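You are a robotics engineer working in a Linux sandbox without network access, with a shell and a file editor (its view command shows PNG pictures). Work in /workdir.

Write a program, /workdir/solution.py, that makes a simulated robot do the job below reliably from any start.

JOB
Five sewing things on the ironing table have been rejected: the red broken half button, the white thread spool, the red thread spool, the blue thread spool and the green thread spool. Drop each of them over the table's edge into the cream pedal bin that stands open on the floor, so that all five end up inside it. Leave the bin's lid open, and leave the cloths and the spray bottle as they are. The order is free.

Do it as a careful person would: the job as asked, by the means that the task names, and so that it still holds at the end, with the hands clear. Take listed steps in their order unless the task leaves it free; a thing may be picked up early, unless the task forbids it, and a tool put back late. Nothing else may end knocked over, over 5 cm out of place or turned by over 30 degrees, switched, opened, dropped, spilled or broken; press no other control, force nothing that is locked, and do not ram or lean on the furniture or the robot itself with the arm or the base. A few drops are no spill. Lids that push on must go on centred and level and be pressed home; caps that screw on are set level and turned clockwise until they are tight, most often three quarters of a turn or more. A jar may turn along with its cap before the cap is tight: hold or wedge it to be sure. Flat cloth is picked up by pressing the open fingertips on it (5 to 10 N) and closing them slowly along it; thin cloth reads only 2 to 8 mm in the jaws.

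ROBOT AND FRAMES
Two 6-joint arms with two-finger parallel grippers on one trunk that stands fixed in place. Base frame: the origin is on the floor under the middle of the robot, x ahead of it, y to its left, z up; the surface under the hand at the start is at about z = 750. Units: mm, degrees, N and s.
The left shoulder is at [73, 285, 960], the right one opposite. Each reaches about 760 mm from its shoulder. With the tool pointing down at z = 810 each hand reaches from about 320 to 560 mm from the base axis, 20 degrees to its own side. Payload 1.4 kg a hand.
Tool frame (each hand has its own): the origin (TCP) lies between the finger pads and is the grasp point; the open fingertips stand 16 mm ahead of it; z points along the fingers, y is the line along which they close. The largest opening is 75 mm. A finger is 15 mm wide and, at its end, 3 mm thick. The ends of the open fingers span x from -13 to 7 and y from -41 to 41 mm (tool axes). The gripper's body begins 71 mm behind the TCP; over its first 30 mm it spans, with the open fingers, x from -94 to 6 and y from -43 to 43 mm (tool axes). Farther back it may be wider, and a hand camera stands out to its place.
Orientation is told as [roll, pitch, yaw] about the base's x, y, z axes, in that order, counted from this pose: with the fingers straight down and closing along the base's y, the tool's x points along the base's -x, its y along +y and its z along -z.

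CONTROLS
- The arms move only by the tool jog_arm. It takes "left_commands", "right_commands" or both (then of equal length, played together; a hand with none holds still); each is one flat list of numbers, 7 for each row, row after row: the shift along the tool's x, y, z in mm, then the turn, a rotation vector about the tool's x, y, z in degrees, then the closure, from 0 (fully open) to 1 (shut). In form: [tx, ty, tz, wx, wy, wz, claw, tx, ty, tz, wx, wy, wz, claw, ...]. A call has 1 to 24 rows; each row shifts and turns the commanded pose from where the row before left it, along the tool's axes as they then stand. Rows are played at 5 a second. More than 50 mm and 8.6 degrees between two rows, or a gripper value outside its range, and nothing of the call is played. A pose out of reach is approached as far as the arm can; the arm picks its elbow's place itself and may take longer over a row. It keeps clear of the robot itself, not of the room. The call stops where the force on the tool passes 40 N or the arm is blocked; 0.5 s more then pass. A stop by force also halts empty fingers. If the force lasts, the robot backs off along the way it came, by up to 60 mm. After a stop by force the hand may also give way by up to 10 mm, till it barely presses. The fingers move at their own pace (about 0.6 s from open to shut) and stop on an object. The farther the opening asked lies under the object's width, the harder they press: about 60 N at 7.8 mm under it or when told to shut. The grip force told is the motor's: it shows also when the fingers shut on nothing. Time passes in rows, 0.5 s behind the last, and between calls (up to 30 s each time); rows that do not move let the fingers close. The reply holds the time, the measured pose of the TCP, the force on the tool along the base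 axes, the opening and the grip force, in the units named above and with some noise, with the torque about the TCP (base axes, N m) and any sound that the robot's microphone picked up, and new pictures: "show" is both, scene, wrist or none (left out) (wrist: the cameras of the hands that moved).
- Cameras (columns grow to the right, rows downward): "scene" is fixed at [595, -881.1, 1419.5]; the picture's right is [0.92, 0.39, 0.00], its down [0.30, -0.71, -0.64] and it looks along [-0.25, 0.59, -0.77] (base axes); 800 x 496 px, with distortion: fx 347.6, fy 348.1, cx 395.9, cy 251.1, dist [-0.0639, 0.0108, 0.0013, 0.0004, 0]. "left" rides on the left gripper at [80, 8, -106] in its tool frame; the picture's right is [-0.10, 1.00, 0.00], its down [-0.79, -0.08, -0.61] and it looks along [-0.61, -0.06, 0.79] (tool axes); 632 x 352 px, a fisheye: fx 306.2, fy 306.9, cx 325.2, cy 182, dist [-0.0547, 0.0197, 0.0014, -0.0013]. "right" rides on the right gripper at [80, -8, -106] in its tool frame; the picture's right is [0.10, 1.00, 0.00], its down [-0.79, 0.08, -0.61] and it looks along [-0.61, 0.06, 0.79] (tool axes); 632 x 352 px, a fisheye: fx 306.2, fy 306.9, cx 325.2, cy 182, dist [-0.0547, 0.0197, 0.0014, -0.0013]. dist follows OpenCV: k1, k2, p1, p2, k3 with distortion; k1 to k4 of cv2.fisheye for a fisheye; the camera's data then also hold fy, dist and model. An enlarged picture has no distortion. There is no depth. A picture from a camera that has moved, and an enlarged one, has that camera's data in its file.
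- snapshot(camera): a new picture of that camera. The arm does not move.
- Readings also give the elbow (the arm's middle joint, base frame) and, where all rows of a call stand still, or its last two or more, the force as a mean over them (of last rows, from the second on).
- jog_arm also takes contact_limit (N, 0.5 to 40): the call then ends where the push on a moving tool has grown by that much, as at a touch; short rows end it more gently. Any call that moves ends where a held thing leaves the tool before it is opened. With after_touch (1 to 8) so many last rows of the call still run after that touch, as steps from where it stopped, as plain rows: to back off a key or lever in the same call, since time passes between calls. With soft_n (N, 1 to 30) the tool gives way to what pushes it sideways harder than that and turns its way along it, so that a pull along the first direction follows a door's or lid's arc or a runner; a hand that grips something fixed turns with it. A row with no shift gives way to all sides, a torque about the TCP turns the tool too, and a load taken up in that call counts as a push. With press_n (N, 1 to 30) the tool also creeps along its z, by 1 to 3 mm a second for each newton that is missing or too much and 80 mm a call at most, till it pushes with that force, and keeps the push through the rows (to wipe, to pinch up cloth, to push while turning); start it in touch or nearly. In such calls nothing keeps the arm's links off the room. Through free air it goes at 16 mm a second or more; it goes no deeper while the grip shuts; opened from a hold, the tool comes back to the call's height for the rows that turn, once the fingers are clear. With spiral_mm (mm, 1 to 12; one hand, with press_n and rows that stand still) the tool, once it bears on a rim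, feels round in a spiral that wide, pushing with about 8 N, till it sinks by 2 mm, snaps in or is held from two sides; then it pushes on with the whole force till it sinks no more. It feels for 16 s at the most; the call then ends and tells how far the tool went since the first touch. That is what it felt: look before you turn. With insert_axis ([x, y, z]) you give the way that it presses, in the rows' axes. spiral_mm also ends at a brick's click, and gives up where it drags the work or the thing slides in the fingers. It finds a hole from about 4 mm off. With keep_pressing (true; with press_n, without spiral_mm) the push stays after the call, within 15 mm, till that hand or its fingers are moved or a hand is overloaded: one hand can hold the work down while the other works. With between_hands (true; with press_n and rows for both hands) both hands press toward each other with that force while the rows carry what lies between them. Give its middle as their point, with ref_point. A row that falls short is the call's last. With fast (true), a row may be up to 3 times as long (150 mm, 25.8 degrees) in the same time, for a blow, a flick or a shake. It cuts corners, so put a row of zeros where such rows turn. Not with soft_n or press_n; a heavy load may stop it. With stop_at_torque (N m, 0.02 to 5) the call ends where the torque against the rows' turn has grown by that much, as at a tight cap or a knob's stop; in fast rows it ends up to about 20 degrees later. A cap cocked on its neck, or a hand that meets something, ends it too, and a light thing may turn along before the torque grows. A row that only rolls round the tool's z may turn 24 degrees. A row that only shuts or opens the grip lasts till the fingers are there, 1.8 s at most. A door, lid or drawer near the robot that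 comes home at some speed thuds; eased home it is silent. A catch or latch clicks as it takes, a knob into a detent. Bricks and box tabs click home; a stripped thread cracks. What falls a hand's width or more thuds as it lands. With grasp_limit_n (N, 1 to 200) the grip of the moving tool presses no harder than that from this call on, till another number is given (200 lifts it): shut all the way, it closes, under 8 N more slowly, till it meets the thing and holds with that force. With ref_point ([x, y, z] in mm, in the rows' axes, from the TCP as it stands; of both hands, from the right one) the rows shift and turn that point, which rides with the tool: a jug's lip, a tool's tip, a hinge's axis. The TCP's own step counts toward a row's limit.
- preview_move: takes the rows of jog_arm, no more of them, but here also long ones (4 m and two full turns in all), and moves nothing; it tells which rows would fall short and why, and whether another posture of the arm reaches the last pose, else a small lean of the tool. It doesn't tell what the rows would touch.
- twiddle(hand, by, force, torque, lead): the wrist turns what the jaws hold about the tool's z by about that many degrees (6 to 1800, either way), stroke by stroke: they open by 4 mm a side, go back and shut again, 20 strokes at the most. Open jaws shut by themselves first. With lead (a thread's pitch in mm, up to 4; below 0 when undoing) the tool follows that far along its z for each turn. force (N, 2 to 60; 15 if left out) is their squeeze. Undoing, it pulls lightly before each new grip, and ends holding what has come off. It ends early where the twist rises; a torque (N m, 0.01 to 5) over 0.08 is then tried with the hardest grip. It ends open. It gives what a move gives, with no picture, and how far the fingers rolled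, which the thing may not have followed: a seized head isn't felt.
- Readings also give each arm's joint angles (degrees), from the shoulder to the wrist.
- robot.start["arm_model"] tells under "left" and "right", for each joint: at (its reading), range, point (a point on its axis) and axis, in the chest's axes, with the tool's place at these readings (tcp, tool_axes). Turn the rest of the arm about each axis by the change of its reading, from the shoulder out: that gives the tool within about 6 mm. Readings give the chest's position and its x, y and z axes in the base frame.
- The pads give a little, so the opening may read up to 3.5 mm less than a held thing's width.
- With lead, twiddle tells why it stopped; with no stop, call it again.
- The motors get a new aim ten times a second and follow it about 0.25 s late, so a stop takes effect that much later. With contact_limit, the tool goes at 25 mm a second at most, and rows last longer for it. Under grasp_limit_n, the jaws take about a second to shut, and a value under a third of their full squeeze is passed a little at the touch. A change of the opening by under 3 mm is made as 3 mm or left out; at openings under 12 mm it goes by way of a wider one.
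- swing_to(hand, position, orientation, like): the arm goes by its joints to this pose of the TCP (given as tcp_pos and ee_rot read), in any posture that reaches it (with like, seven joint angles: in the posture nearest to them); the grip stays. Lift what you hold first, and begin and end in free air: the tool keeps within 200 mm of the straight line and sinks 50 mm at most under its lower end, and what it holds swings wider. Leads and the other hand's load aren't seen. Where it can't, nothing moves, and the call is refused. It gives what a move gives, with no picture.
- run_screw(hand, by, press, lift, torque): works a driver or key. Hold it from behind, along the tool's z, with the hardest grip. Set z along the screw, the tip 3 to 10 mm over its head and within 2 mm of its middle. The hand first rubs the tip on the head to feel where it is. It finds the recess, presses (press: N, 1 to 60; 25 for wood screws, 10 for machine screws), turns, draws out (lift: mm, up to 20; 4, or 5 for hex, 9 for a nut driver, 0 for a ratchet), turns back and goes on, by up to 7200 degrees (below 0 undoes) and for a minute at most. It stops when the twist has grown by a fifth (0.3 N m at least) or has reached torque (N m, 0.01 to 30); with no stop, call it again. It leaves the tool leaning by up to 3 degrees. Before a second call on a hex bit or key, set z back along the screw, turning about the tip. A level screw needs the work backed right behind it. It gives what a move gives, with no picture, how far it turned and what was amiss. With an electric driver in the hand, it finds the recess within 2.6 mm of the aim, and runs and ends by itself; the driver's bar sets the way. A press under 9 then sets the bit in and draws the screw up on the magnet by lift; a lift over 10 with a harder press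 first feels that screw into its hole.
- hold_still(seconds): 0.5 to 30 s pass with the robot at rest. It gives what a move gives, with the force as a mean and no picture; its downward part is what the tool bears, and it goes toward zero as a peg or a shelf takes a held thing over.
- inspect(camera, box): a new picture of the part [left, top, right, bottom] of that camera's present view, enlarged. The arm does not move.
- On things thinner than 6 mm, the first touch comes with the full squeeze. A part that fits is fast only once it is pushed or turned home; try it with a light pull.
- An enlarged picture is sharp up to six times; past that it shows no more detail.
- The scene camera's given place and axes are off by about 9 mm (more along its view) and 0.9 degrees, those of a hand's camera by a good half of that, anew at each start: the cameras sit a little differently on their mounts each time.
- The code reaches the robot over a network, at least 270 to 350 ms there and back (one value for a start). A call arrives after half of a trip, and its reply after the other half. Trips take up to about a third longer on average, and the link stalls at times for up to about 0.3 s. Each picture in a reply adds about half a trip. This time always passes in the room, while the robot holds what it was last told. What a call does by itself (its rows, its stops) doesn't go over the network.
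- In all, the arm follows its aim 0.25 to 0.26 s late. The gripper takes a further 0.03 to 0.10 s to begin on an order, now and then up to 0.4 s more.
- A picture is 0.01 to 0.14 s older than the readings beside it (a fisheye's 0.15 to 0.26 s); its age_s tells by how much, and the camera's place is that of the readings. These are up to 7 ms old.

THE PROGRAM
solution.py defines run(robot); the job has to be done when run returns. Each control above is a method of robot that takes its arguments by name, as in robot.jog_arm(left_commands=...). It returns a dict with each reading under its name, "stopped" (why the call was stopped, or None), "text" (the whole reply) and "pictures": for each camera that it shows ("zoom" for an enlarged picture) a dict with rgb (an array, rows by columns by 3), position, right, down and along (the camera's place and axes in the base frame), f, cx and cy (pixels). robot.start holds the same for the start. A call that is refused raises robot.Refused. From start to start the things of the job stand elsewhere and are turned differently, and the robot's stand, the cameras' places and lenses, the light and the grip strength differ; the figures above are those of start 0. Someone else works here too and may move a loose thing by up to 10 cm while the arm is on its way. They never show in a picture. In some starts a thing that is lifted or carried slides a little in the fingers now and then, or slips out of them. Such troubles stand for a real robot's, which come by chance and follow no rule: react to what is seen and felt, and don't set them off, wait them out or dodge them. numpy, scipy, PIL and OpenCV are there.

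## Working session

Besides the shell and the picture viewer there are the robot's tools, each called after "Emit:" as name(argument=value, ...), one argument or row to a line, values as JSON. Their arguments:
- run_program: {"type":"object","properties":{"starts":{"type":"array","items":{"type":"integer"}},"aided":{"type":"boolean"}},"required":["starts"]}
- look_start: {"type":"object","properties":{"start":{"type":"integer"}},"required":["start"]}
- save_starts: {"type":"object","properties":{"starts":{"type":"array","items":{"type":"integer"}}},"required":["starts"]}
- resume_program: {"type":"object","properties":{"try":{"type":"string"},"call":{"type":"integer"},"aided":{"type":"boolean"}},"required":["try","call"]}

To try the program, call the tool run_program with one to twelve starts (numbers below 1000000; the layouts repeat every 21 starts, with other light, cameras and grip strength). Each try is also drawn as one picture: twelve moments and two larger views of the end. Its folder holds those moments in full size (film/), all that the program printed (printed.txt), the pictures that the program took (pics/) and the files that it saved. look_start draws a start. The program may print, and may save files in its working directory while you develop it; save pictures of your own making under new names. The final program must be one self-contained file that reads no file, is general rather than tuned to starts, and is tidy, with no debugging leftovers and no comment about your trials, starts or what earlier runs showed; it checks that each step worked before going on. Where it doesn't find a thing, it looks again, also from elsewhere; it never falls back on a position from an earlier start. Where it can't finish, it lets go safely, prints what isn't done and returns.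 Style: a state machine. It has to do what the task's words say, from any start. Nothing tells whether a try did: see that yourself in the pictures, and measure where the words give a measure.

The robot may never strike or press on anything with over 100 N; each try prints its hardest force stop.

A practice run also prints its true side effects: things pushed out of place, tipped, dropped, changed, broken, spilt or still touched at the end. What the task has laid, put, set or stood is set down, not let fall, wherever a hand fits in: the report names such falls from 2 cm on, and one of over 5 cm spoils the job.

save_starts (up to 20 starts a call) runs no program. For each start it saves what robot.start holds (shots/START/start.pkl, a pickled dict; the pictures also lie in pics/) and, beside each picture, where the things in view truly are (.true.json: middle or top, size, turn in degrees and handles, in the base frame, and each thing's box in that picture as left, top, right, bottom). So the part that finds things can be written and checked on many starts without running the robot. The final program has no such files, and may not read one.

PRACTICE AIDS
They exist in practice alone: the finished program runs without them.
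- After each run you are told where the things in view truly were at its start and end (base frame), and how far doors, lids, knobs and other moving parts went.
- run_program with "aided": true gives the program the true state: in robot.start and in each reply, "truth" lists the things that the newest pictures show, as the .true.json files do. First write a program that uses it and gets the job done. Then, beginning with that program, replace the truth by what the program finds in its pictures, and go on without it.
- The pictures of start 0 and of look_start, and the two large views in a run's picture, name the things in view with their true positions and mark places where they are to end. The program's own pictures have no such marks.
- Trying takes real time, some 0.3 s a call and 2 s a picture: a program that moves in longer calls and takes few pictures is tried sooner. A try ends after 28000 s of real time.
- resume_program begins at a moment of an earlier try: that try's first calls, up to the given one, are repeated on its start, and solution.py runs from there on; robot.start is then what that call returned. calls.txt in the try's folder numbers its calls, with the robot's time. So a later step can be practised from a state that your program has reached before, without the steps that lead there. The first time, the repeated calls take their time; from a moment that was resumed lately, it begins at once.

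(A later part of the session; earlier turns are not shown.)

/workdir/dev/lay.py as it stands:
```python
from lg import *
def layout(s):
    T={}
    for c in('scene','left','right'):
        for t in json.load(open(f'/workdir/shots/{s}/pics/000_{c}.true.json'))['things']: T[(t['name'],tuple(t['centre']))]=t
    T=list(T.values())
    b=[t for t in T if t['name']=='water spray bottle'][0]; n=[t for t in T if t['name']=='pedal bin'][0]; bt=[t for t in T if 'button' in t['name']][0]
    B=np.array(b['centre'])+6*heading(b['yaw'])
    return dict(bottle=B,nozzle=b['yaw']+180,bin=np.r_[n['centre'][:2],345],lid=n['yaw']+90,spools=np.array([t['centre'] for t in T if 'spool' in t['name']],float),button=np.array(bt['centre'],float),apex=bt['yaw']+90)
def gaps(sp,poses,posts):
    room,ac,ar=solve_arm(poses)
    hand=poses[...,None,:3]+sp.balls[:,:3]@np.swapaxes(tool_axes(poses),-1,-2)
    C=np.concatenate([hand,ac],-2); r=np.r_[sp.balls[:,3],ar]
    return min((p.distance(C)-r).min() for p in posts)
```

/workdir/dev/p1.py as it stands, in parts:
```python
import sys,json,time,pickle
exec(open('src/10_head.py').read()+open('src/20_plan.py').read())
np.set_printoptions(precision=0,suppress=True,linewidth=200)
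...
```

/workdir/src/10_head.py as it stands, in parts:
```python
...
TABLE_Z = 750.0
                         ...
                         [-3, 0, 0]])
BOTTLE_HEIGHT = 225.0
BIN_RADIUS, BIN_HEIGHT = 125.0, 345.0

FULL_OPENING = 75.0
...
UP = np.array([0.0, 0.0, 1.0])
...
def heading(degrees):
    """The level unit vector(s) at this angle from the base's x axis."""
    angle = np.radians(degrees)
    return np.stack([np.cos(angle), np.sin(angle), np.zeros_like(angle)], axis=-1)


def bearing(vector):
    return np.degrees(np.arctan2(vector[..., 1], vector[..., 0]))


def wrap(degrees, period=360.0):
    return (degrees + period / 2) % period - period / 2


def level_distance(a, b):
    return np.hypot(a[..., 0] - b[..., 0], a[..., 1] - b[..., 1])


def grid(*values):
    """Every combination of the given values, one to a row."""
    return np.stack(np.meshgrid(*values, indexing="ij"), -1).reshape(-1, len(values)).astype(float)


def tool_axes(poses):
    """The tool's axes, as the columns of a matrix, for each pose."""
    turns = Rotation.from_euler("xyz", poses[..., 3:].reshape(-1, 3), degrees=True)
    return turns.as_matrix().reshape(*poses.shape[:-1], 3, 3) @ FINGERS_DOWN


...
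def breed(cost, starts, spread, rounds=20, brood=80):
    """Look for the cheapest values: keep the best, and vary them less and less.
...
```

View /workdir/view/a.png

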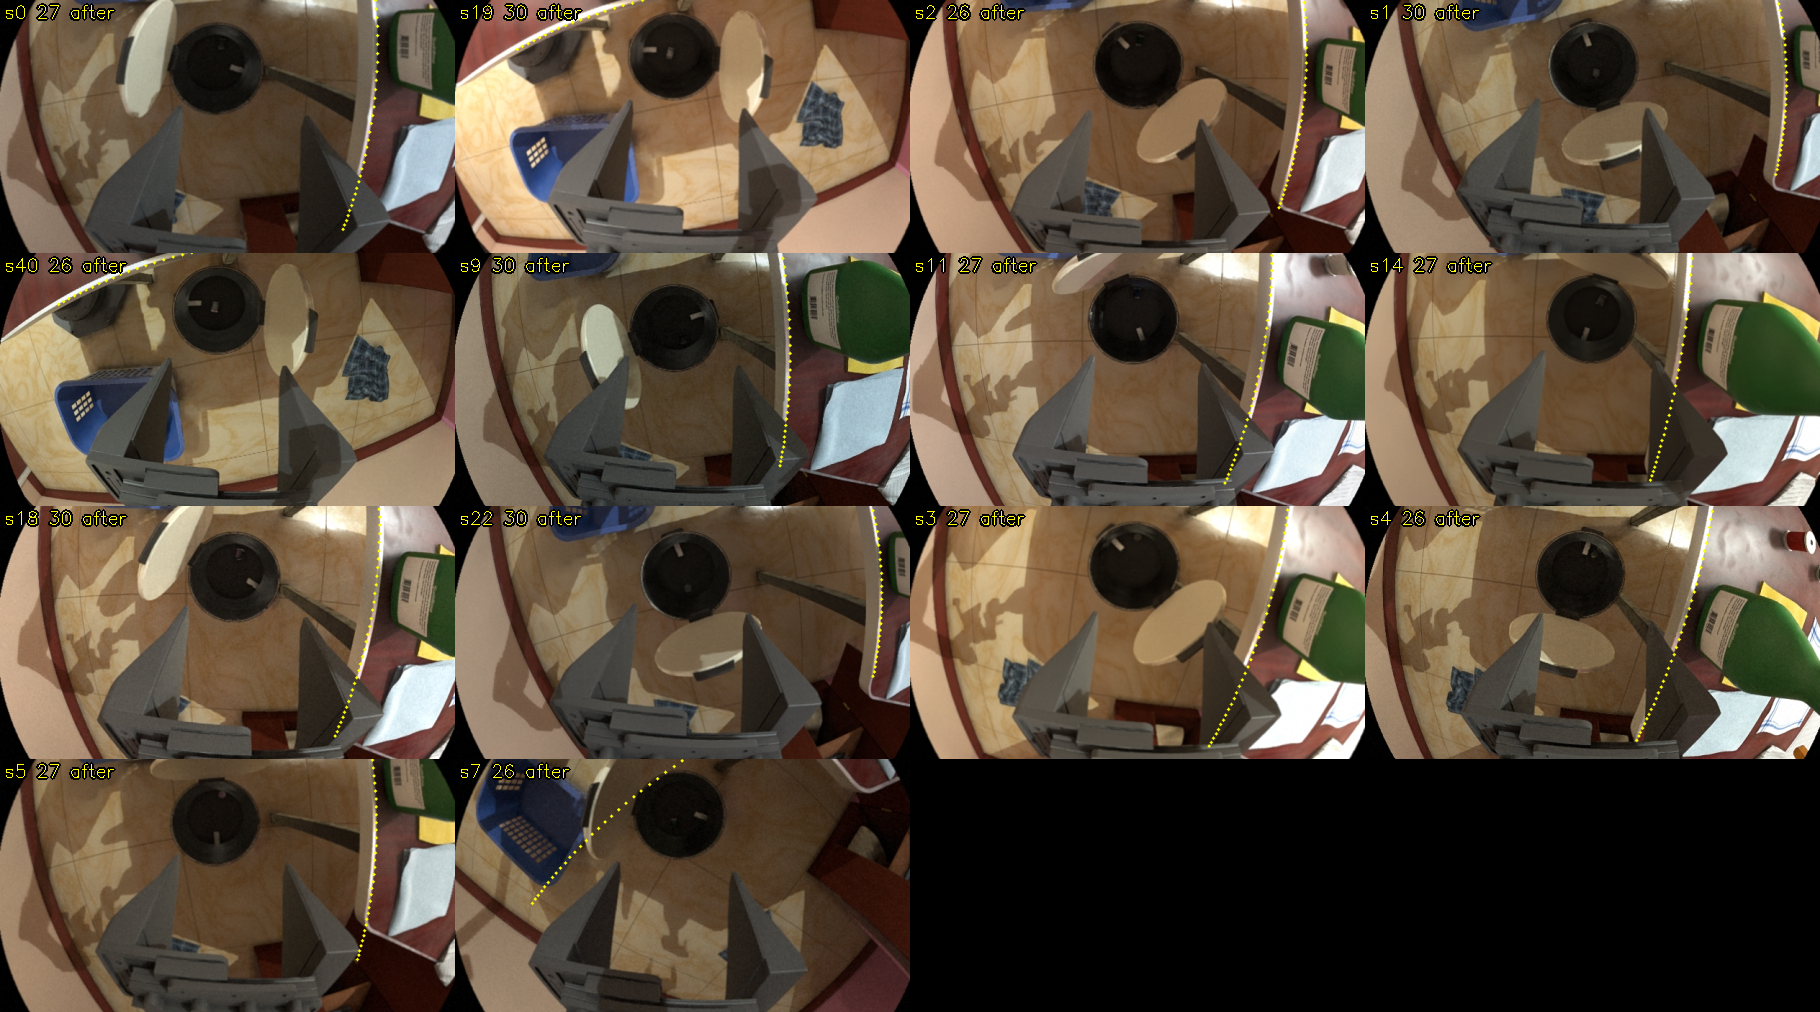

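```bash
cd /workdir; cat > src/20_plan.py <<'E'
# ---------------------------------------------------------------- reach and clearance

SHOULDER = np.array([60.0, -300.0, 960.0])
SHOULDER_OFFSET, UPPER_ARM, FOREARM, WRIST_LINK, ELBOW_OFFSET = 20.0, 264.0, 252.3, 74.0, 13.8
WRIST_IN_TOOL = np.array([-44.0, 0.0, -166.3])
PLATFORM_MIDDLE, PLATFORM_HALF = np.array([40.0, 0.0, 830.0]), np.array([120.0, 440.0, 30.0])
LEFT_PARK = np.array([240.0, 470.0, 990.0, 0.0, 0.0, 40.0])

# Balls (x, y, z, radius) that cover the hand, in the tool frame; a finger's y counts from its pad.
FINGER_BALLS = np.array([[0, 1, 8, 7], [-5, 3, -6, 11], [-22, 3, -8, 8], [-8, 8, -26, 14],
                         [-38, 6, -25, 11], [-8, 14, -50, 16], [-35, 14, -48, 16],
                         [-60, 14, -48, 15], [-83, 14, -50, 14]], float)
BODY_BALLS = np.array([[x, y, -77, 20] for x in (-11, -44, -77) for y in (-27, 27)]
                      + [[-44, 0, z, 32] for z in (-105, -140, -175)]
                      + [[20, -4, -119, 10], [50, -6, -117, 10], [87, -8, -114, 20]], float)
ARM_RADII = np.array([42, 48, 48, 48, 48, 55], float)


def solve_arm(poses):
    """Degrees to the nearest joint limit (below 0: out of reach), and the middles of ARM_RADII."""
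    axes = tool_axes(poses)
    along = axes[..., 2]
    wrist = poses[..., :3] + axes @ WRIST_IN_TOOL
    swing = bearing(wrist - SHOULDER)
    out, side = heading(swing), heading(swing + 90)
    pitch = np.arctan2((along * out).sum(-1), along[..., 2]) % (2 * np.pi)
    link = np.sin(pitch)[..., None] * out + np.cos(pitch)[..., None] * UP
    front = np.cross(link, side)
    knuckle = wrist - WRIST_LINK * link
    root = SHOULDER + SHOULDER_OFFSET * out
    span = np.linalg.norm(knuckle - root, axis=-1)
    bend = np.arccos(np.clip((span ** 2 - UPPER_ARM ** 2 - FOREARM ** 2)
                             / (2 * UPPER_ARM * FOREARM), -1, 1))
    lift = (np.arctan2(((knuckle - root) * out).sum(-1), (knuckle - root)[..., 2])
            - np.arctan2(FOREARM * np.sin(bend), UPPER_ARM + FOREARM * np.cos(bend)))
    nod = np.degrees(pitch - lift - bend) - ELBOW_OFFSET
    roll = np.degrees(np.arctan2((axes[..., 1] * front).sum(-1), -(axes[..., 0] * front).sum(-1)))
    room = np.min([(UPPER_ARM + FOREARM - 4 - span) / 2, 155 - np.degrees(bend), 86 - np.abs(nod),
                   108 - np.degrees(lift), 114 - np.abs(roll), 95 - np.abs(swing)], axis=0)
    elbow = root + UPPER_ARM * (np.sin(lift)[..., None] * out + np.cos(lift)[..., None] * UP)
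    forearm = [knuckle + share * (elbow - knuckle) for share in np.linspace(0, 1, 5)]
    return room, np.stack([wrist + 65 * front, *forearm], axis=-2)


@dataclass
class Post:
    """An upright cylinder, drawn out by `stretch` to both sides, to be given `keep` mm of room."""
    place: np.ndarray
    radius: float
    low: float
    high: float
    keep: float
    stretch: float = 0.0
    turn: float = 0.0

    def distance(self, points):
        dx, dy = points[..., 0] - float(self.place[0]), points[..., 1] - float(self.place[1])
        cos, sin = heading(self.turn)[:2].tolist()
        lengthwise = np.maximum(np.abs(dx * cos + dy * sin) - self.stretch, 0)
        aside = np.hypot(lengthwise, dy * cos - dx * sin) - self.radius
        above = np.maximum(points[..., 2] - self.high, self.low - points[..., 2])
        return (np.hypot(np.maximum(aside, 0), np.maximum(above, 0))
                + np.minimum(np.maximum(aside, above), 0))


ROBOT_POSTS = [Post(SHOULDER, 42, 860, 1230, 25), Post(np.array([-25.0, 0.0]), 25, 860, 1600, 25),
               Post(LEFT_PARK[:3] + 40 * heading(LEFT_PARK[5]), 130, 980, 1400, 30)]


def bottle_posts(place):
    """The spray bottle's body, shoulders, neck and head, whichever way it is turned."""
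    return [Post(place, radius, TABLE_Z + low, TABLE_Z + high, 42)
            for radius, low, high in ((41, 0, 90), (31, 90, 122), (18, 122, 165), (54, 165, 225))]


def lid_post(rim, hinge):
    return Post(rim + (LID_OUT + 15) * heading(hinge), 20, 0, BIN_HEIGHT + 2 * LID_UP + 12, 70,
                LID_RADIUS - 15, hinge + 90)


def table_post(edge, inward):
    """Everything behind the table's edge, down to the floor."""
    return Post(edge + 295 * heading(inward), 300, 0, TABLE_Z, 55, 1000, inward + 90)


class Space:
    """Where the hand may go, among the given posts, at one opening and with or without a load."""

    LEAST_GAP = 3.0

    def __init__(self, posts, opening=FULL_OPENING, floor=TABLE_Z + 18, loaded=False):
        fingers = FINGER_BALLS + [0, opening / 2, 0, 0]
        load = [[0, 0, 15, 15]] if loaded else np.empty((0, 4))
        self.balls = np.vstack([fingers, fingers * [1, -1, 1, 1], BODY_BALLS, load])
        self.posts, self.floor, self.loaded = ROBOT_POSTS + posts, floor, loaded

    def judge(self, poses):
        """For each pose: by how much it breaks a limit (0 if it doesn't), and how cramped it is."""
        room, arm = solve_arm(poses)
        hand = poses[..., None, :3] + self.balls[:, :3] @ np.swapaxes(tool_axes(poses), -1, -2)
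        centres = np.concatenate([hand, arm], axis=-2).astype(np.float32)
        radii = np.r_[self.balls[:, 3], ARM_RADII].astype(np.float32)
        outside = np.maximum(np.abs(hand - PLATFORM_MIDDLE) - PLATFORM_HALF, 0)
        gaps = [((np.linalg.norm(outside, axis=-1) - self.balls[:, 3]).min(-1), 22)]
        gaps += [((post.distance(centres) - radii).min(-1), post.keep) for post in self.posts]
        sunk = self.floor - (centres[..., 2] - radii).min(-1)
        fault = np.maximum(-room, 0) + np.maximum(sunk, 0)
        cramp = np.maximum(1 - room / 8, 0) ** 2 / 4
        for gap, keep in gaps:
            fault = fault + np.maximum(self.LEAST_GAP - gap, 0)
            cramp = cramp + np.maximum(1 - gap / keep, 0) ** 2
        return fault, cramp

    def choose(self, stages, dislike, starts, spread):
        """The best way to do a move, as a row of poses, and each pose's fault.

        `stages` makes the rows of poses from a batch of trials, and `dislike` rates the trials.
        """
        def cost(trials, _):
            fault, cramp = self.judge(stages(trials))
            return dislike(trials) + 20 * fault.sum(-1) + 10 * cramp.max(-1) + 3 * cramp.mean(-1)

        poses = stages(breed(cost, starts, spread, rounds=14)[0][None])[0]
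        return poses, self.judge(poses)[0]

    def route(self, start, goal):
        """Waypoints from start to goal: short, clear, and low with a load. None if there are none."""
        ends = np.array([start, goal])
        end_fault, end_cramp = self.judge(ends)
        allowed = end_fault[0] + 0.5
        fault, cramp = self.judge(np.linspace(start, goal, 60))
        if fault.max() <= allowed and cramp.max() <= end_cramp.max() + 0.02:
            return ends
        straight = np.linspace(start, goal, 5)

        def bent(trials):
            """A trial shifts each of three inner waypoints, and all of them together."""
            shifts = trials.reshape(-1, 4, 6)
            return straight + np.pad(shifts[:, :3] + shifts[:, 3:], ((0, 0), (1, 1), (0, 0)))

        found = []
        for side in (0, 1, -1, 2):
            first = np.zeros((4, 6))
            first[:3, :3] = 90 * side * heading(bearing(straight[1:-1, :3] - SHOULDER))
            best, _ = breed(lambda trials, _: self._cost(bent(trials), 8), first.reshape(1, -1),
                            np.tile([30, 30, 22, 6, 6, 16], 4), rounds=28, brood=70)
            if self.judge(self._along(bent(best), 30))[0].max() <= allowed:
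                found.append(bent(best))
        return min(found, key=lambda paths: self._cost(paths, 30)[0])[0] if found else None

    @staticmethod
    def _along(paths, count):
        share = (np.arange(count)[:, None] + 0.5) / count
        return paths[..., :-1, None, :] * (1 - share) + paths[..., 1:, None, :] * share

    def _cost(self, paths, count):
        poses = self._along(paths, count)
        fault, cramp = self.judge(poses)
        rate = 1 + 40 * cramp + 10 * fault
        if self.loaded:
            rate += np.maximum(poses[..., 2] - paths[:, [0, -1], 2].max(), 0) / 40
        steps = np.linalg.norm(np.diff(paths, axis=1) * [1, 1, 1, 2.5, 2.5, 1], axis=-1)
        return (steps * rate.mean(-1)).sum(-1) + 1500 * cramp.max((1, 2)) + 100 * fault.max((1, 2))


E
python - <<'E'
p='src/10_head.py'; s=open(p).read()
s=s.replace('''BOTTLE_HEIGHT = 225.0
BIN_RADIUS, BIN_HEIGHT = 125.0, 345.0
''','''BIN_RADIUS, BIN_HEIGHT = 116.5, 345.0
LID_RADIUS, LID_OUT, LID_UP, LID_LEAN = 126.0, 135.5, 129.0, 5.0
''')
open(p,'w').write(s)
E
cd dev; python - <<'E'
from lay import *
def gaps(sp,poses,post):
    room,ac=solve_arm(poses)
    hand=poses[...,None,:3]+sp.balls[:,:3]@np.swapaxes(tool_axes(poses),-1,-2)
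    return (post.distance(np.concatenate([hand,ac],-2))-np.r_[sp.balls[:,3],ARM_RADII]).min()
for s in range(21):
    L=layout(s); rim=L['bin']; inward=wrap(L['nozzle']+90); edge=L['bottle']-50*heading(inward)
    lid,tab=lid_post(rim,L['lid']),table_post(edge,inward); sp=Space([lid,tab]+bottle_posts(L['bottle']),45,floor=350,loaded=True)
    sw=bearing(rim-SHOULDER); out=[]
    for z in(400,440,480,520):
        st=lambda t:np.c_[rim[:2]+t[:,:2],np.full(len(t),z),t[:,2:]][:,None]
        dis=lambda t:(np.hypot(t[:,0],t[:,1])/45)**4+(t[:,2]/40)**2+(t[:,3]/60)**2+np.abs(t[:,4]-sw)/300
        p,f=sp.choose(st,dis,grid([-35,0,35],[-35,0,35],[-25,0,25],[-30,-15,0],sw+np.arange(-105,106,15)),[12,12,8,8,10])
        out.append('%s o%.0f l%.0f t%.0f r%.0f'%((p[0,3:]-[0,0,sw]).round().astype(int).tolist(),level_distance(p[0],rim),gaps(sp,p,lid),gaps(sp,p,tab),solve_arm(p)[0][0]))
    print(s,'tab%.0f'%((edge-rim)@heading(inward)),'lid%.0f'%wrap(L['lid']-sw),' | '.join(out).replace(', ',','))
E
```

```text
0 tab139 lid-104 [0,-17,0] o26 l71 t78 r3 | [0,-5,0] o7 l81 t79 r8 | [0,0,0] o0 l81 t82 r13 | [0,0,0] o0 l81 t82 r22
1 tab229 lid26 [0,-19,0] o29 l71 t148 r3 | [4,-19,0] o21 l68 t172 r11 | [4,-19,0] o21 l68 t175 r20 | [2,-2,-43] o15 l69 t132 r24
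2 tab177 lid48 [0,-20,0] o30 l69 t108 r2 | [5,-9,-13] o17 l69 t136 r8 | [4,-5,-18] o16 l69 t129 r15 | [2,-2,-21] o15 l69 t123 r22
3 tab113 lid46 [2,-11,-9] o21 l68 t75 r4 | [6,-7,-15] o17 l69 t75 r13 | [4,-5,-19] o16 l69 t74 r21 | [2,-2,-23] o14 l69 t72 r29
4 tab95 lid-14 [1,-20,-9] o31 l68 t53 r3 | [3,-23,-9] o21 l69 t54 r11 | [4,-18,-15] o22 l68 t54 r20 | [5,-17,-15] o22 l68 t54 r29
5 tab171 lid-172 [-2,-13,80] o21 l60 t60 r1 | [-2,-5,71] o4 l70 t60 r8 | [-2,2,-45] o13 l70 t80 r8 | [-3,8,-27] o13 l69 t105 r8
6 tab168 lid-72 [0,-19,0] o28 l72 t102 r3 | [-1,-8,0] o12 l70 t102 r8 | [-1,-1,0] o12 l70 t100 r12 | [-1,0,0] o12 l70 t100 r21
7 tab162 lid-152 [-6,-9,105] o38 l41 t49 r0 | [-8,-6,101] o10 l69 t55 r7 | [-1,-7,-37] o10 l70 t57 r8 | [-2,-1,-28] o12 l70 t74 r8
8 tab155 lid177 [-1,-15,71] o20 l58 t62 r1 | [-2,-7,62] o5 l70 t56 r8 | [2,1,42] o12 l69 t62 r8 | [1,7,24] o14 l69 t80 r8
9 tab119 lid-67 [0,-16,2] o24 l69 t55 r3 | [-1,-7,6] o14 l69 t55 r10 | [0,-3,9] o10 l69 t55 r18 | [0,-2,9] o10 l69 t55 r25
10 tab152 lid88 [0,-17,0] o24 l78 t91 r3 | [0,-3,0] o8 l78 t96 r8 | [0,0,0] o0 l77 t96 r14 | [0,0,0] o0 l77 t96 r23
11 tab120 lid-152 [-4,-14,99] o22 l67 t53 r4 | [-1,0,-29] o13 l70 t55 r8 | [-3,11,-2] o15 l69 t55 r8 | [-2,10,0] o13 l70 t56 r18
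12 tab176 lid130 [-1,-20,45] o29 l67 t101 r2 | [2,-10,7] o11 l70 t124 r8 | [1,1,0] o7 l70 t130 r8 | [0,0,0] o6 l70 t128 r18
13 tab157 lid-91 [0,-16,0] o24 l78 t99 r3 | [0,-4,0] o4 l78 t100 r8 | [0,0,0] o0 l78 t100 r15 | [0,0,0] o0 l78 t100 r23
14 tab80 lid170 [3,-25,44] o46 l61 t46 r0 | [11,-36,42] o32 l69 t51 r7 | [23,-15,25] o30 l67 t53 r8 | [6,11,-28] o21 l66 t54 r8
15 tab189 lid116 [3,-22,4] o33 l68 t131 r2 | [1,-13,0] o13 l70 t132 r8 | [0,-1,0] o4 l77 t133 r8 | [0,0,0] o0 l81 t134 r15
16 tab196 lid52 [1,-15,-5] o24 l69 t143 r4 | [5,-6,-12] o16 l69 t157 r11 | [3,-3,-15] o15 l69 t157 r19 | [2,-2,-17] o15 l69 t155 r27
17 tab137 lid44 [0,-18,0] o28 l69 t81 r3 | [6,-8,-15] o17 l69 t99 r9 | [4,-6,-20] o16 l69 t97 r18 | [2,-2,-25] o15 l69 t87 r24
18 tab130 lid-116 [0,-15,-12] o22 l70 t69 r4 | [-1,-2,0] o6 l70 t67 r8 | [0,0,0] o4 l70 t69 r16 | [0,0,0] o4 l70 t70 r24
19 tab90 lid-18 [-17,-16,90] o115 l179 t27 r-0 | [3,-35,-5] o43 l102 t52 r3 | [5,-28,-5] o24 l69 t54 r8 | [7,-20,-20] o24 l68 t54 r13
20 tab174 lid-76 [0,-20,0] o29 l73 t106 r2 | [0,-9,0] o11 l70 t111 r8 | [-1,-1,0] o9 l70 t110 r11 | [-1,0,0] o9 l70 t109 r19
```

```bash
cd /workdir; ls -la . src dev 2>/dev/null; wc -l src/*.py
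```

```text
.:
total 56
drwxr-xr-x  9 agent agent  4096 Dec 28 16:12 .
drwxr-xr-x 22 root  root   4096 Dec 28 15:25 ..
drwxr-xr-x  2 agent agent  4096 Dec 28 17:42 dev
drwxr-xr-x  2 agent agent  4096 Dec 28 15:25 pics
drwxr-xr-x 19 agent agent  4096 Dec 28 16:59 runs
drwxr-xr-x 41 agent agent  4096 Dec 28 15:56 shots
-rw-r--r--  1 agent agent 19500 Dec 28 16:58 solution.py
drwxr-xr-x  2 agent agent  4096 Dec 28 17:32 src
drwxr-xr-x  3 agent agent  4096 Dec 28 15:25 start0
drwxr-xr-x  2 agent agent  4096 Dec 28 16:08 view

dev:
total 6776
drwxr-xr-x 2 agent agent    4096 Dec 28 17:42 .
drwxr-xr-x 9 agent agent    4096 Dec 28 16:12 ..
-rw-r--r-- 1 agent agent 6005301 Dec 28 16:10 Z.pkl
-rw-r--r-- 1 agent agent    9115 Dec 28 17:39 bot.pkl
-rw-r--r-- 1 agent agent  357740 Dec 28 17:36 det0.pkl
-rw-r--r-- 1 agent agent  352368 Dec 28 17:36 det1.pkl
-rw-r--r-- 1 agent agent     431 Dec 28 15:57 e1.py
-rw-r--r-- 1 agent agent     820 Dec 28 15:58 e2.py
-rw-r--r-- 1 agent agent     906 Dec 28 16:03 e3.py
-rw-r--r-- 1 agent agent    1779 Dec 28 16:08 e4.py
-rw-r--r-- 1 agent agent    2193 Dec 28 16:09 e5.py
-rw-r--r-- 1 agent agent     930 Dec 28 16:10 e6.py
-rw-r--r-- 1 agent agent    1460 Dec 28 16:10 e7.py
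-rw-r--r-- 1 agent agent    2813 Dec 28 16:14 e8.py
-rw-r--r-- 1 agent agent     526 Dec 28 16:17 e9.py
-rw-r--r-- 1 agent agent    3059 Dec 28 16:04 explib.py
-rw-r--r-- 1 agent agent    4316 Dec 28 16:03 geo.py
-rw-r--r-- 1 agent agent     902 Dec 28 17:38 lay.py
-rw-r--r-- 1 agent agent    1564 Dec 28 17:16 lg.py
-rw-r--r-- 1 agent agent     946 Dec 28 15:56 mont.py
-rw-r--r-- 1 agent agent    1066 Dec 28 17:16 mounts.pkl
-rw-r--r-- 1 agent agent    1899 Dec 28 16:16 p1.py
-rw-r--r-- 1 agent agent    1044 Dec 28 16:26 rec.py
-rw-r--r-- 1 agent agent     682 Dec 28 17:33 s3.py
-rw-r--r-- 1 agent agent   38164 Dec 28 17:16 spoolfits.pkl
-rw-r--r-- 1 agent agent     765 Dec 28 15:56 summ.py
-rw-r--r-- 1 agent agent     837 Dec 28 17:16 t1.py
-rw-r--r-- 1 agent agent    1076 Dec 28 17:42 t10.py
-rw-r--r-- 1 agent agent    1088 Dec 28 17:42 t11.py
-rw-r--r-- 1 agent agent    1680 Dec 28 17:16 t2.py
-rw-r--r-- 1 agent agent    1237 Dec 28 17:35 t3.py
-rw-r--r-- 1 agent agent    2011 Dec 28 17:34 t4.py
-rw-r--r-- 1 agent agent    2216 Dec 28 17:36 t5.py
-rw-r--r-- 1 agent agent    2042 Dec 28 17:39 t6.py
-rw-r--r-- 1 agent agent    1435 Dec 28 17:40 t7.py
-rw-r--r-- 1 agent agent    2334 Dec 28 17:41 t8.py
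-rw-r--r-- 1 agent agent    1207 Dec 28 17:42 t9.py
-rw-r--r-- 1 agent agent     556 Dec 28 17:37 tr.py
-rw-r--r-- 1 agent agent    1322 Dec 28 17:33 v3.py
-rw-r--r-- 1 agent agent    1328 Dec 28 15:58 x1.py
-rw-r--r-- 1 agent agent    1088 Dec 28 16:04 x2.py
-rw-r--r-- 1 agent agent    5076 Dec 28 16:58 x3.py

src:
total 44
drwxr-xr-x 2 agent agent 4096 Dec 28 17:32 .
drwxr-xr-x 9 agent agent 4096 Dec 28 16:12 ..
-rw-r--r-- 1 agent agent 3335 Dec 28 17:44 10_head.py
-rw-r--r-- 1 agent agent 8269 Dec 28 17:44 20_plan.py
-rw-r--r-- 1 agent agent 4300 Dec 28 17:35 30_view.py
-rw-r--r-- 1 agent agent 2805 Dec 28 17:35 32_shapes.py
-rw-r--r-- 1 agent agent 4039 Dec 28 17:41 34_fit.py
-rw-r--r-- 1 agent agent 3141 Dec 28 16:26 40_hand.py
   90 src/10_head.py
  165 src/20_plan.py
   90 src/30_view.py
   55 src/32_shapes.py
   92 src/34_fit.py
   73 src/40_hand.py
  565 total
```

```bash
cd /workdir; cat src/10_head.py src/20_plan.py
```

```text
"""Drop four thread spools and a broken half button from the ironing table into the pedal bin.

The right hand does the job, guided by its own camera. Lengths are in mm and angles in degrees,
in the base frame. A pose is [x, y, z, roll, pitch, yaw], as the robot reads it.
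"""
import math
from dataclasses import dataclass
from functools import cached_property

import cv2
import numpy as np
from scipy.spatial.transform import Rotation

TABLE_Z = 750.0
SPOOL_RADIUS, SPOOL_HEIGHT, FLANGE_THICKNESS, HOLE_RADIUS = 14.0, 42.0, 3.0, 3.2
THREAD_RADIUS, THREAD_LENGTH = 12.7, 29.5
BUTTON_RADIUS, BUTTON_HEIGHT = 11.0, 3.0
# Half of the button's broken edge, from the middle of its circle; x points to its round side.
BUTTON_BREAK = np.array([[-2.7, 10.7, 0], [-1.2, 6.7, 0], [-3.2, 4.1, 0], [0.4, 3, 0], [0.4, 1.1, 0],
                         [-3, 0, 0]])
BIN_RADIUS, BIN_HEIGHT = 116.5, 345.0
LID_RADIUS, LID_OUT, LID_UP, LID_LEAN = 126.0, 135.5, 129.0, 5.0

FULL_OPENING = 75.0
TIP_AHEAD = 15.0
UP = np.array([0.0, 0.0, 1.0])
FINGERS_DOWN = np.diag([-1.0, 1.0, -1.0])

# A finger in the tool frame, with y counted outward from its pad.
FINGER_INNER_EDGE = np.array([[6, 0, 15], [-5, 0, 15.3], [-14, 0.3, 5.5], [-25, 1, -8]])
FINGER_OUTER_EDGE = np.array([[6, 3, 15], [6, 7.5, -11.5], [6, 14, -28.4]])
FINGER_CORNERS = np.vstack([FINGER_INNER_EDGE, FINGER_OUTER_EDGE,
                            [[6, 28, -45], [6, 28, -71], [6, 0, -71], [-90, 0, -71], [-90, 0, -45]]])


def heading(degrees):
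    """The level unit vector(s) at this angle from the base's x axis."""
    angle = np.radians(degrees)
    return np.stack([np.cos(angle), np.sin(angle), np.zeros_like(angle)], axis=-1)


def bearing(vector):
    return np.degrees(np.arctan2(vector[..., 1], vector[..., 0]))


def wrap(degrees, period=360.0):
    return (degrees + period / 2) % period - period / 2


def level_distance(a, b):
    return np.hypot(a[..., 0] - b[..., 0], a[..., 1] - b[..., 1])


def grid(*values):
    """Every combination of the given values, one to a row."""
    return np.stack(np.meshgrid(*values, indexing="ij"), -1).reshape(-1, len(values)).astype(float)


def tool_axes(poses):
    """The tool's axes, as the columns of a matrix, for each pose."""
    turns = Rotation.from_euler("xyz", poses[..., 3:].reshape(-1, 3), degrees=True)
    return turns.as_matrix().reshape(*poses.shape[:-1], 3, 3) @ FINGERS_DOWN


def shifted(poses, shift):
    moved = np.array(poses, float)
    moved[..., :3] += shift
    return moved


def backed_off(poses, distance):
    return shifted(poses, -distance * tool_axes(poses)[..., 2])


def breed(cost, starts, spread, rounds=20, brood=80):
    """Look for the cheapest values: keep the best, and vary them less and less.

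    `cost` takes a batch of trials and the present share of `spread`.
    """
    random = np.random.default_rng(0)
    best = starts[np.argsort(cost(starts, 1.0))[:12]]
    for share in np.geomspace(1.0, 0.05, rounds):
        first, second, third = best[random.integers(len(best), size=(3, brood))]
        noise = random.normal(size=first.shape) * (random.random(first.shape) < 0.6)
        trials = np.concatenate([best, first + (second - third) / 2 + share * noise * spread])
        costs = cost(trials, share)
        best = trials[np.argsort(costs)[:8]]
    return best[0], costs.min()


# ---------------------------------------------------------------- reach and clearance

SHOULDER = np.array([60.0, -300.0, 960.0])
SHOULDER_OFFSET, UPPER_ARM, FOREARM, WRIST_LINK, ELBOW_OFFSET = 20.0, 264.0, 252.3, 74.0, 13.8
WRIST_IN_TOOL = np.array([-44.0, 0.0, -166.3])
PLATFORM_MIDDLE, PLATFORM_HALF = np.array([40.0, 0.0, 830.0]), np.array([120.0, 440.0, 30.0])
LEFT_PARK = np.array([240.0, 470.0, 990.0, 0.0, 0.0, 40.0])

# Balls (x, y, z, radius) that cover the hand, in the tool frame; a finger's y counts from its pad.
FINGER_BALLS = np.array([[0, 1, 8, 7], [-5, 3, -6, 11], [-22, 3, -8, 8], [-8, 8, -26, 14],
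                         [-38, 6, -25, 11], [-8, 14, -50, 16], [-35, 14, -48, 16],
                         [-60, 14, -48, 15], [-83, 14, -50, 14]], float)
BODY_BALLS = np.array([[x, y, -77, 20] for x in (-11, -44, -77) for y in (-27, 27)]
                      + [[-44, 0, z, 32] for z in (-105, -140, -175)]
                      + [[20, -4, -119, 10], [50, -6, -117, 10], [87, -8, -114, 20]], float)
ARM_RADII = np.array([42, 48, 48, 48, 48, 55], float)


def solve_arm(poses):
    """Degrees to the nearest joint limit (below 0: out of reach), and the middles of ARM_RADII."""
    axes = tool_axes(poses)
    along = axes[..., 2]
    wrist = poses[..., :3] + axes @ WRIST_IN_TOOL
    swing = bearing(wrist - SHOULDER)
    out, side = heading(swing), heading(swing + 90)
    pitch = np.arctan2((along * out).sum(-1), along[..., 2]) % (2 * np.pi)
    link = np.sin(pitch)[..., None] * out + np.cos(pitch)[..., None] * UP
    front = np.cross(link, side)
    knuckle = wrist - WRIST_LINK * link
    root = SHOULDER + SHOULDER_OFFSET * out
    span = np.linalg.norm(knuckle - root, axis=-1)
    bend = np.arccos(np.clip((span ** 2 - UPPER_ARM ** 2 - FOREARM ** 2)
                             / (2 * UPPER_ARM * FOREARM), -1, 1))
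    lift = (np.arctan2(((knuckle - root) * out).sum(-1), (knuckle - root)[..., 2])
            - np.arctan2(FOREARM * np.sin(bend), UPPER_ARM + FOREARM * np.cos(bend)))
    nod = np.degrees(pitch - lift - bend) - ELBOW_OFFSET
    roll = np.degrees(np.arctan2((axes[..., 1] * front).sum(-1), -(axes[..., 0] * front).sum(-1)))
    room = np.min([(UPPER_ARM + FOREARM - 4 - span) / 2, 155 - np.degrees(bend), 86 - np.abs(nod),
                   108 - np.degrees(lift), 114 - np.abs(roll), 95 - np.abs(swing)], axis=0)
    elbow = root + UPPER_ARM * (np.sin(lift)[..., None] * out + np.cos(lift)[..., None] * UP)
    forearm = [knuckle + share * (elbow - knuckle) for share in np.linspace(0, 1, 5)]
    return room, np.stack([wrist + 65 * front, *forearm], axis=-2)


@dataclass
class Post:
    """An upright cylinder, drawn out by `stretch` to both sides, to be given `keep` mm of room."""
    place: np.ndarray
    radius: float
    low: float
    high: float
    keep: float
    stretch: float = 0.0
    turn: float = 0.0

    def distance(self, points):
        dx, dy = points[..., 0] - float(self.place[0]), points[..., 1] - float(self.place[1])
        cos, sin = heading(self.turn)[:2].tolist()
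        lengthwise = np.maximum(np.abs(dx * cos + dy * sin) - self.stretch, 0)
        aside = np.hypot(lengthwise, dy * cos - dx * sin) - self.radius
        above = np.maximum(points[..., 2] - self.high, self.low - points[..., 2])
        return (np.hypot(np.maximum(aside, 0), np.maximum(above, 0))
                + np.minimum(np.maximum(aside, above), 0))


ROBOT_POSTS = [Post(SHOULDER, 42, 860, 1230, 25), Post(np.array([-25.0, 0.0]), 25, 860, 1600, 25),
               Post(LEFT_PARK[:3] + 40 * heading(LEFT_PARK[5]), 130, 980, 1400, 30)]


def bottle_posts(place):
    """The spray bottle's body, shoulders, neck and head, whichever way it is turned."""
    return [Post(place, radius, TABLE_Z + low, TABLE_Z + high, 42)
            for radius, low, high in ((41, 0, 90), (31, 90, 122), (18, 122, 165), (54, 165, 225))]


def lid_post(rim, hinge):
    return Post(rim + (LID_OUT + 15) * heading(hinge), 20, 0, BIN_HEIGHT + 2 * LID_UP + 12, 70,
                LID_RADIUS - 15, hinge + 90)


def table_post(edge, inward):
    """Everything behind the table's edge, down to the floor."""
    return Post(edge + 295 * heading(inward), 300, 0, TABLE_Z, 55, 1000, inward + 90)


class Space:
    """Where the hand may go, among the given posts, at one opening and with or without a load."""

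    LEAST_GAP = 3.0

    def __init__(self, posts, opening=FULL_OPENING, floor=TABLE_Z + 18, loaded=False):
        fingers = FINGER_BALLS + [0, opening / 2, 0, 0]
        load = [[0, 0, 15, 15]] if loaded else np.empty((0, 4))
        self.balls = np.vstack([fingers, fingers * [1, -1, 1, 1], BODY_BALLS, load])
        self.posts, self.floor, self.loaded = ROBOT_POSTS + posts, floor, loaded

    def judge(self, poses):
        """For each pose: by how much it breaks a limit (0 if it doesn't), and how cramped it is."""
        room, arm = solve_arm(poses)
        hand = poses[..., None, :3] + self.balls[:, :3] @ np.swapaxes(tool_axes(poses), -1, -2)
        centres = np.concatenate([hand, arm], axis=-2).astype(np.float32)
        radii = np.r_[self.balls[:, 3], ARM_RADII].astype(np.float32)
        outside = np.maximum(np.abs(hand - PLATFORM_MIDDLE) - PLATFORM_HALF, 0)
        gaps = [((np.linalg.norm(outside, axis=-1) - self.balls[:, 3]).min(-1), 22)]
        gaps += [((post.distance(centres) - radii).min(-1), post.keep) for post in self.posts]
        sunk = self.floor - (centres[..., 2] - radii).min(-1)
        fault = np.maximum(-room, 0) + np.maximum(sunk, 0)
        cramp = np.maximum(1 - room / 8, 0) ** 2 / 4
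        for gap, keep in gaps:
            fault = fault + np.maximum(self.LEAST_GAP - gap, 0)
            cramp = cramp + np.maximum(1 - gap / keep, 0) ** 2
        return fault, cramp

    def choose(self, stages, dislike, starts, spread):
        """The best way to do a move, as a row of poses, and each pose's fault.

        `stages` makes the rows of poses from a batch of trials, and `dislike` rates the trials.
        """
        def cost(trials, _):
            fault, cramp = self.judge(stages(trials))
            return dislike(trials) + 20 * fault.sum(-1) + 10 * cramp.max(-1) + 3 * cramp.mean(-1)

        poses = stages(breed(cost, starts, spread, rounds=14)[0][None])[0]
        return poses, self.judge(poses)[0]

    def route(self, start, goal):
        """Waypoints from start to goal: short, clear, and low with a load. None if there are none."""
        ends = np.array([start, goal])
        end_fault, end_cramp = self.judge(ends)
        allowed = end_fault[0] + 0.5
        fault, cramp = self.judge(np.linspace(start, goal, 60))
        if fault.max() <= allowed and cramp.max() <= end_cramp.max() + 0.02:
            return ends
        straight = np.linspace(start, goal, 5)

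        def bent(trials):
            """A trial shifts each of three inner waypoints, and all of them together."""
            shifts = trials.reshape(-1, 4, 6)
            return straight + np.pad(shifts[:, :3] + shifts[:, 3:], ((0, 0), (1, 1), (0, 0)))

        found = []
        for side in (0, 1, -1, 2):
            first = np.zeros((4, 6))
            first[:3, :3] = 90 * side * heading(bearing(straight[1:-1, :3] - SHOULDER))
            best, _ = breed(lambda trials, _: self._cost(bent(trials), 8), first.reshape(1, -1),
                            np.tile([30, 30, 22, 6, 6, 16], 4), rounds=28, brood=70)
            if self.judge(self._along(bent(best), 30))[0].max() <= allowed:
                found.append(bent(best))
        return min(found, key=lambda paths: self._cost(paths, 30)[0])[0] if found else None

    @staticmethod
    def _along(paths, count):
        share = (np.arange(count)[:, None] + 0.5) / count
        return paths[..., :-1, None, :] * (1 - share) + paths[..., 1:, None, :] * share

    def _cost(self, paths, count):
        poses = self._along(paths, count)
        fault, cramp = self.judge(poses)
        rate = 1 + 40 * cramp + 10 * fault
        if self.loaded:
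            rate += np.maximum(poses[..., 2] - paths[:, [0, -1], 2].max(), 0) / 40
        steps = np.linalg.norm(np.diff(paths, axis=1) * [1, 1, 1, 2.5, 2.5, 1], axis=-1)
        return (steps * rate.mean(-1)).sum(-1) + 1500 * cramp.max((1, 2)) + 100 * fault.max((1, 2))
```

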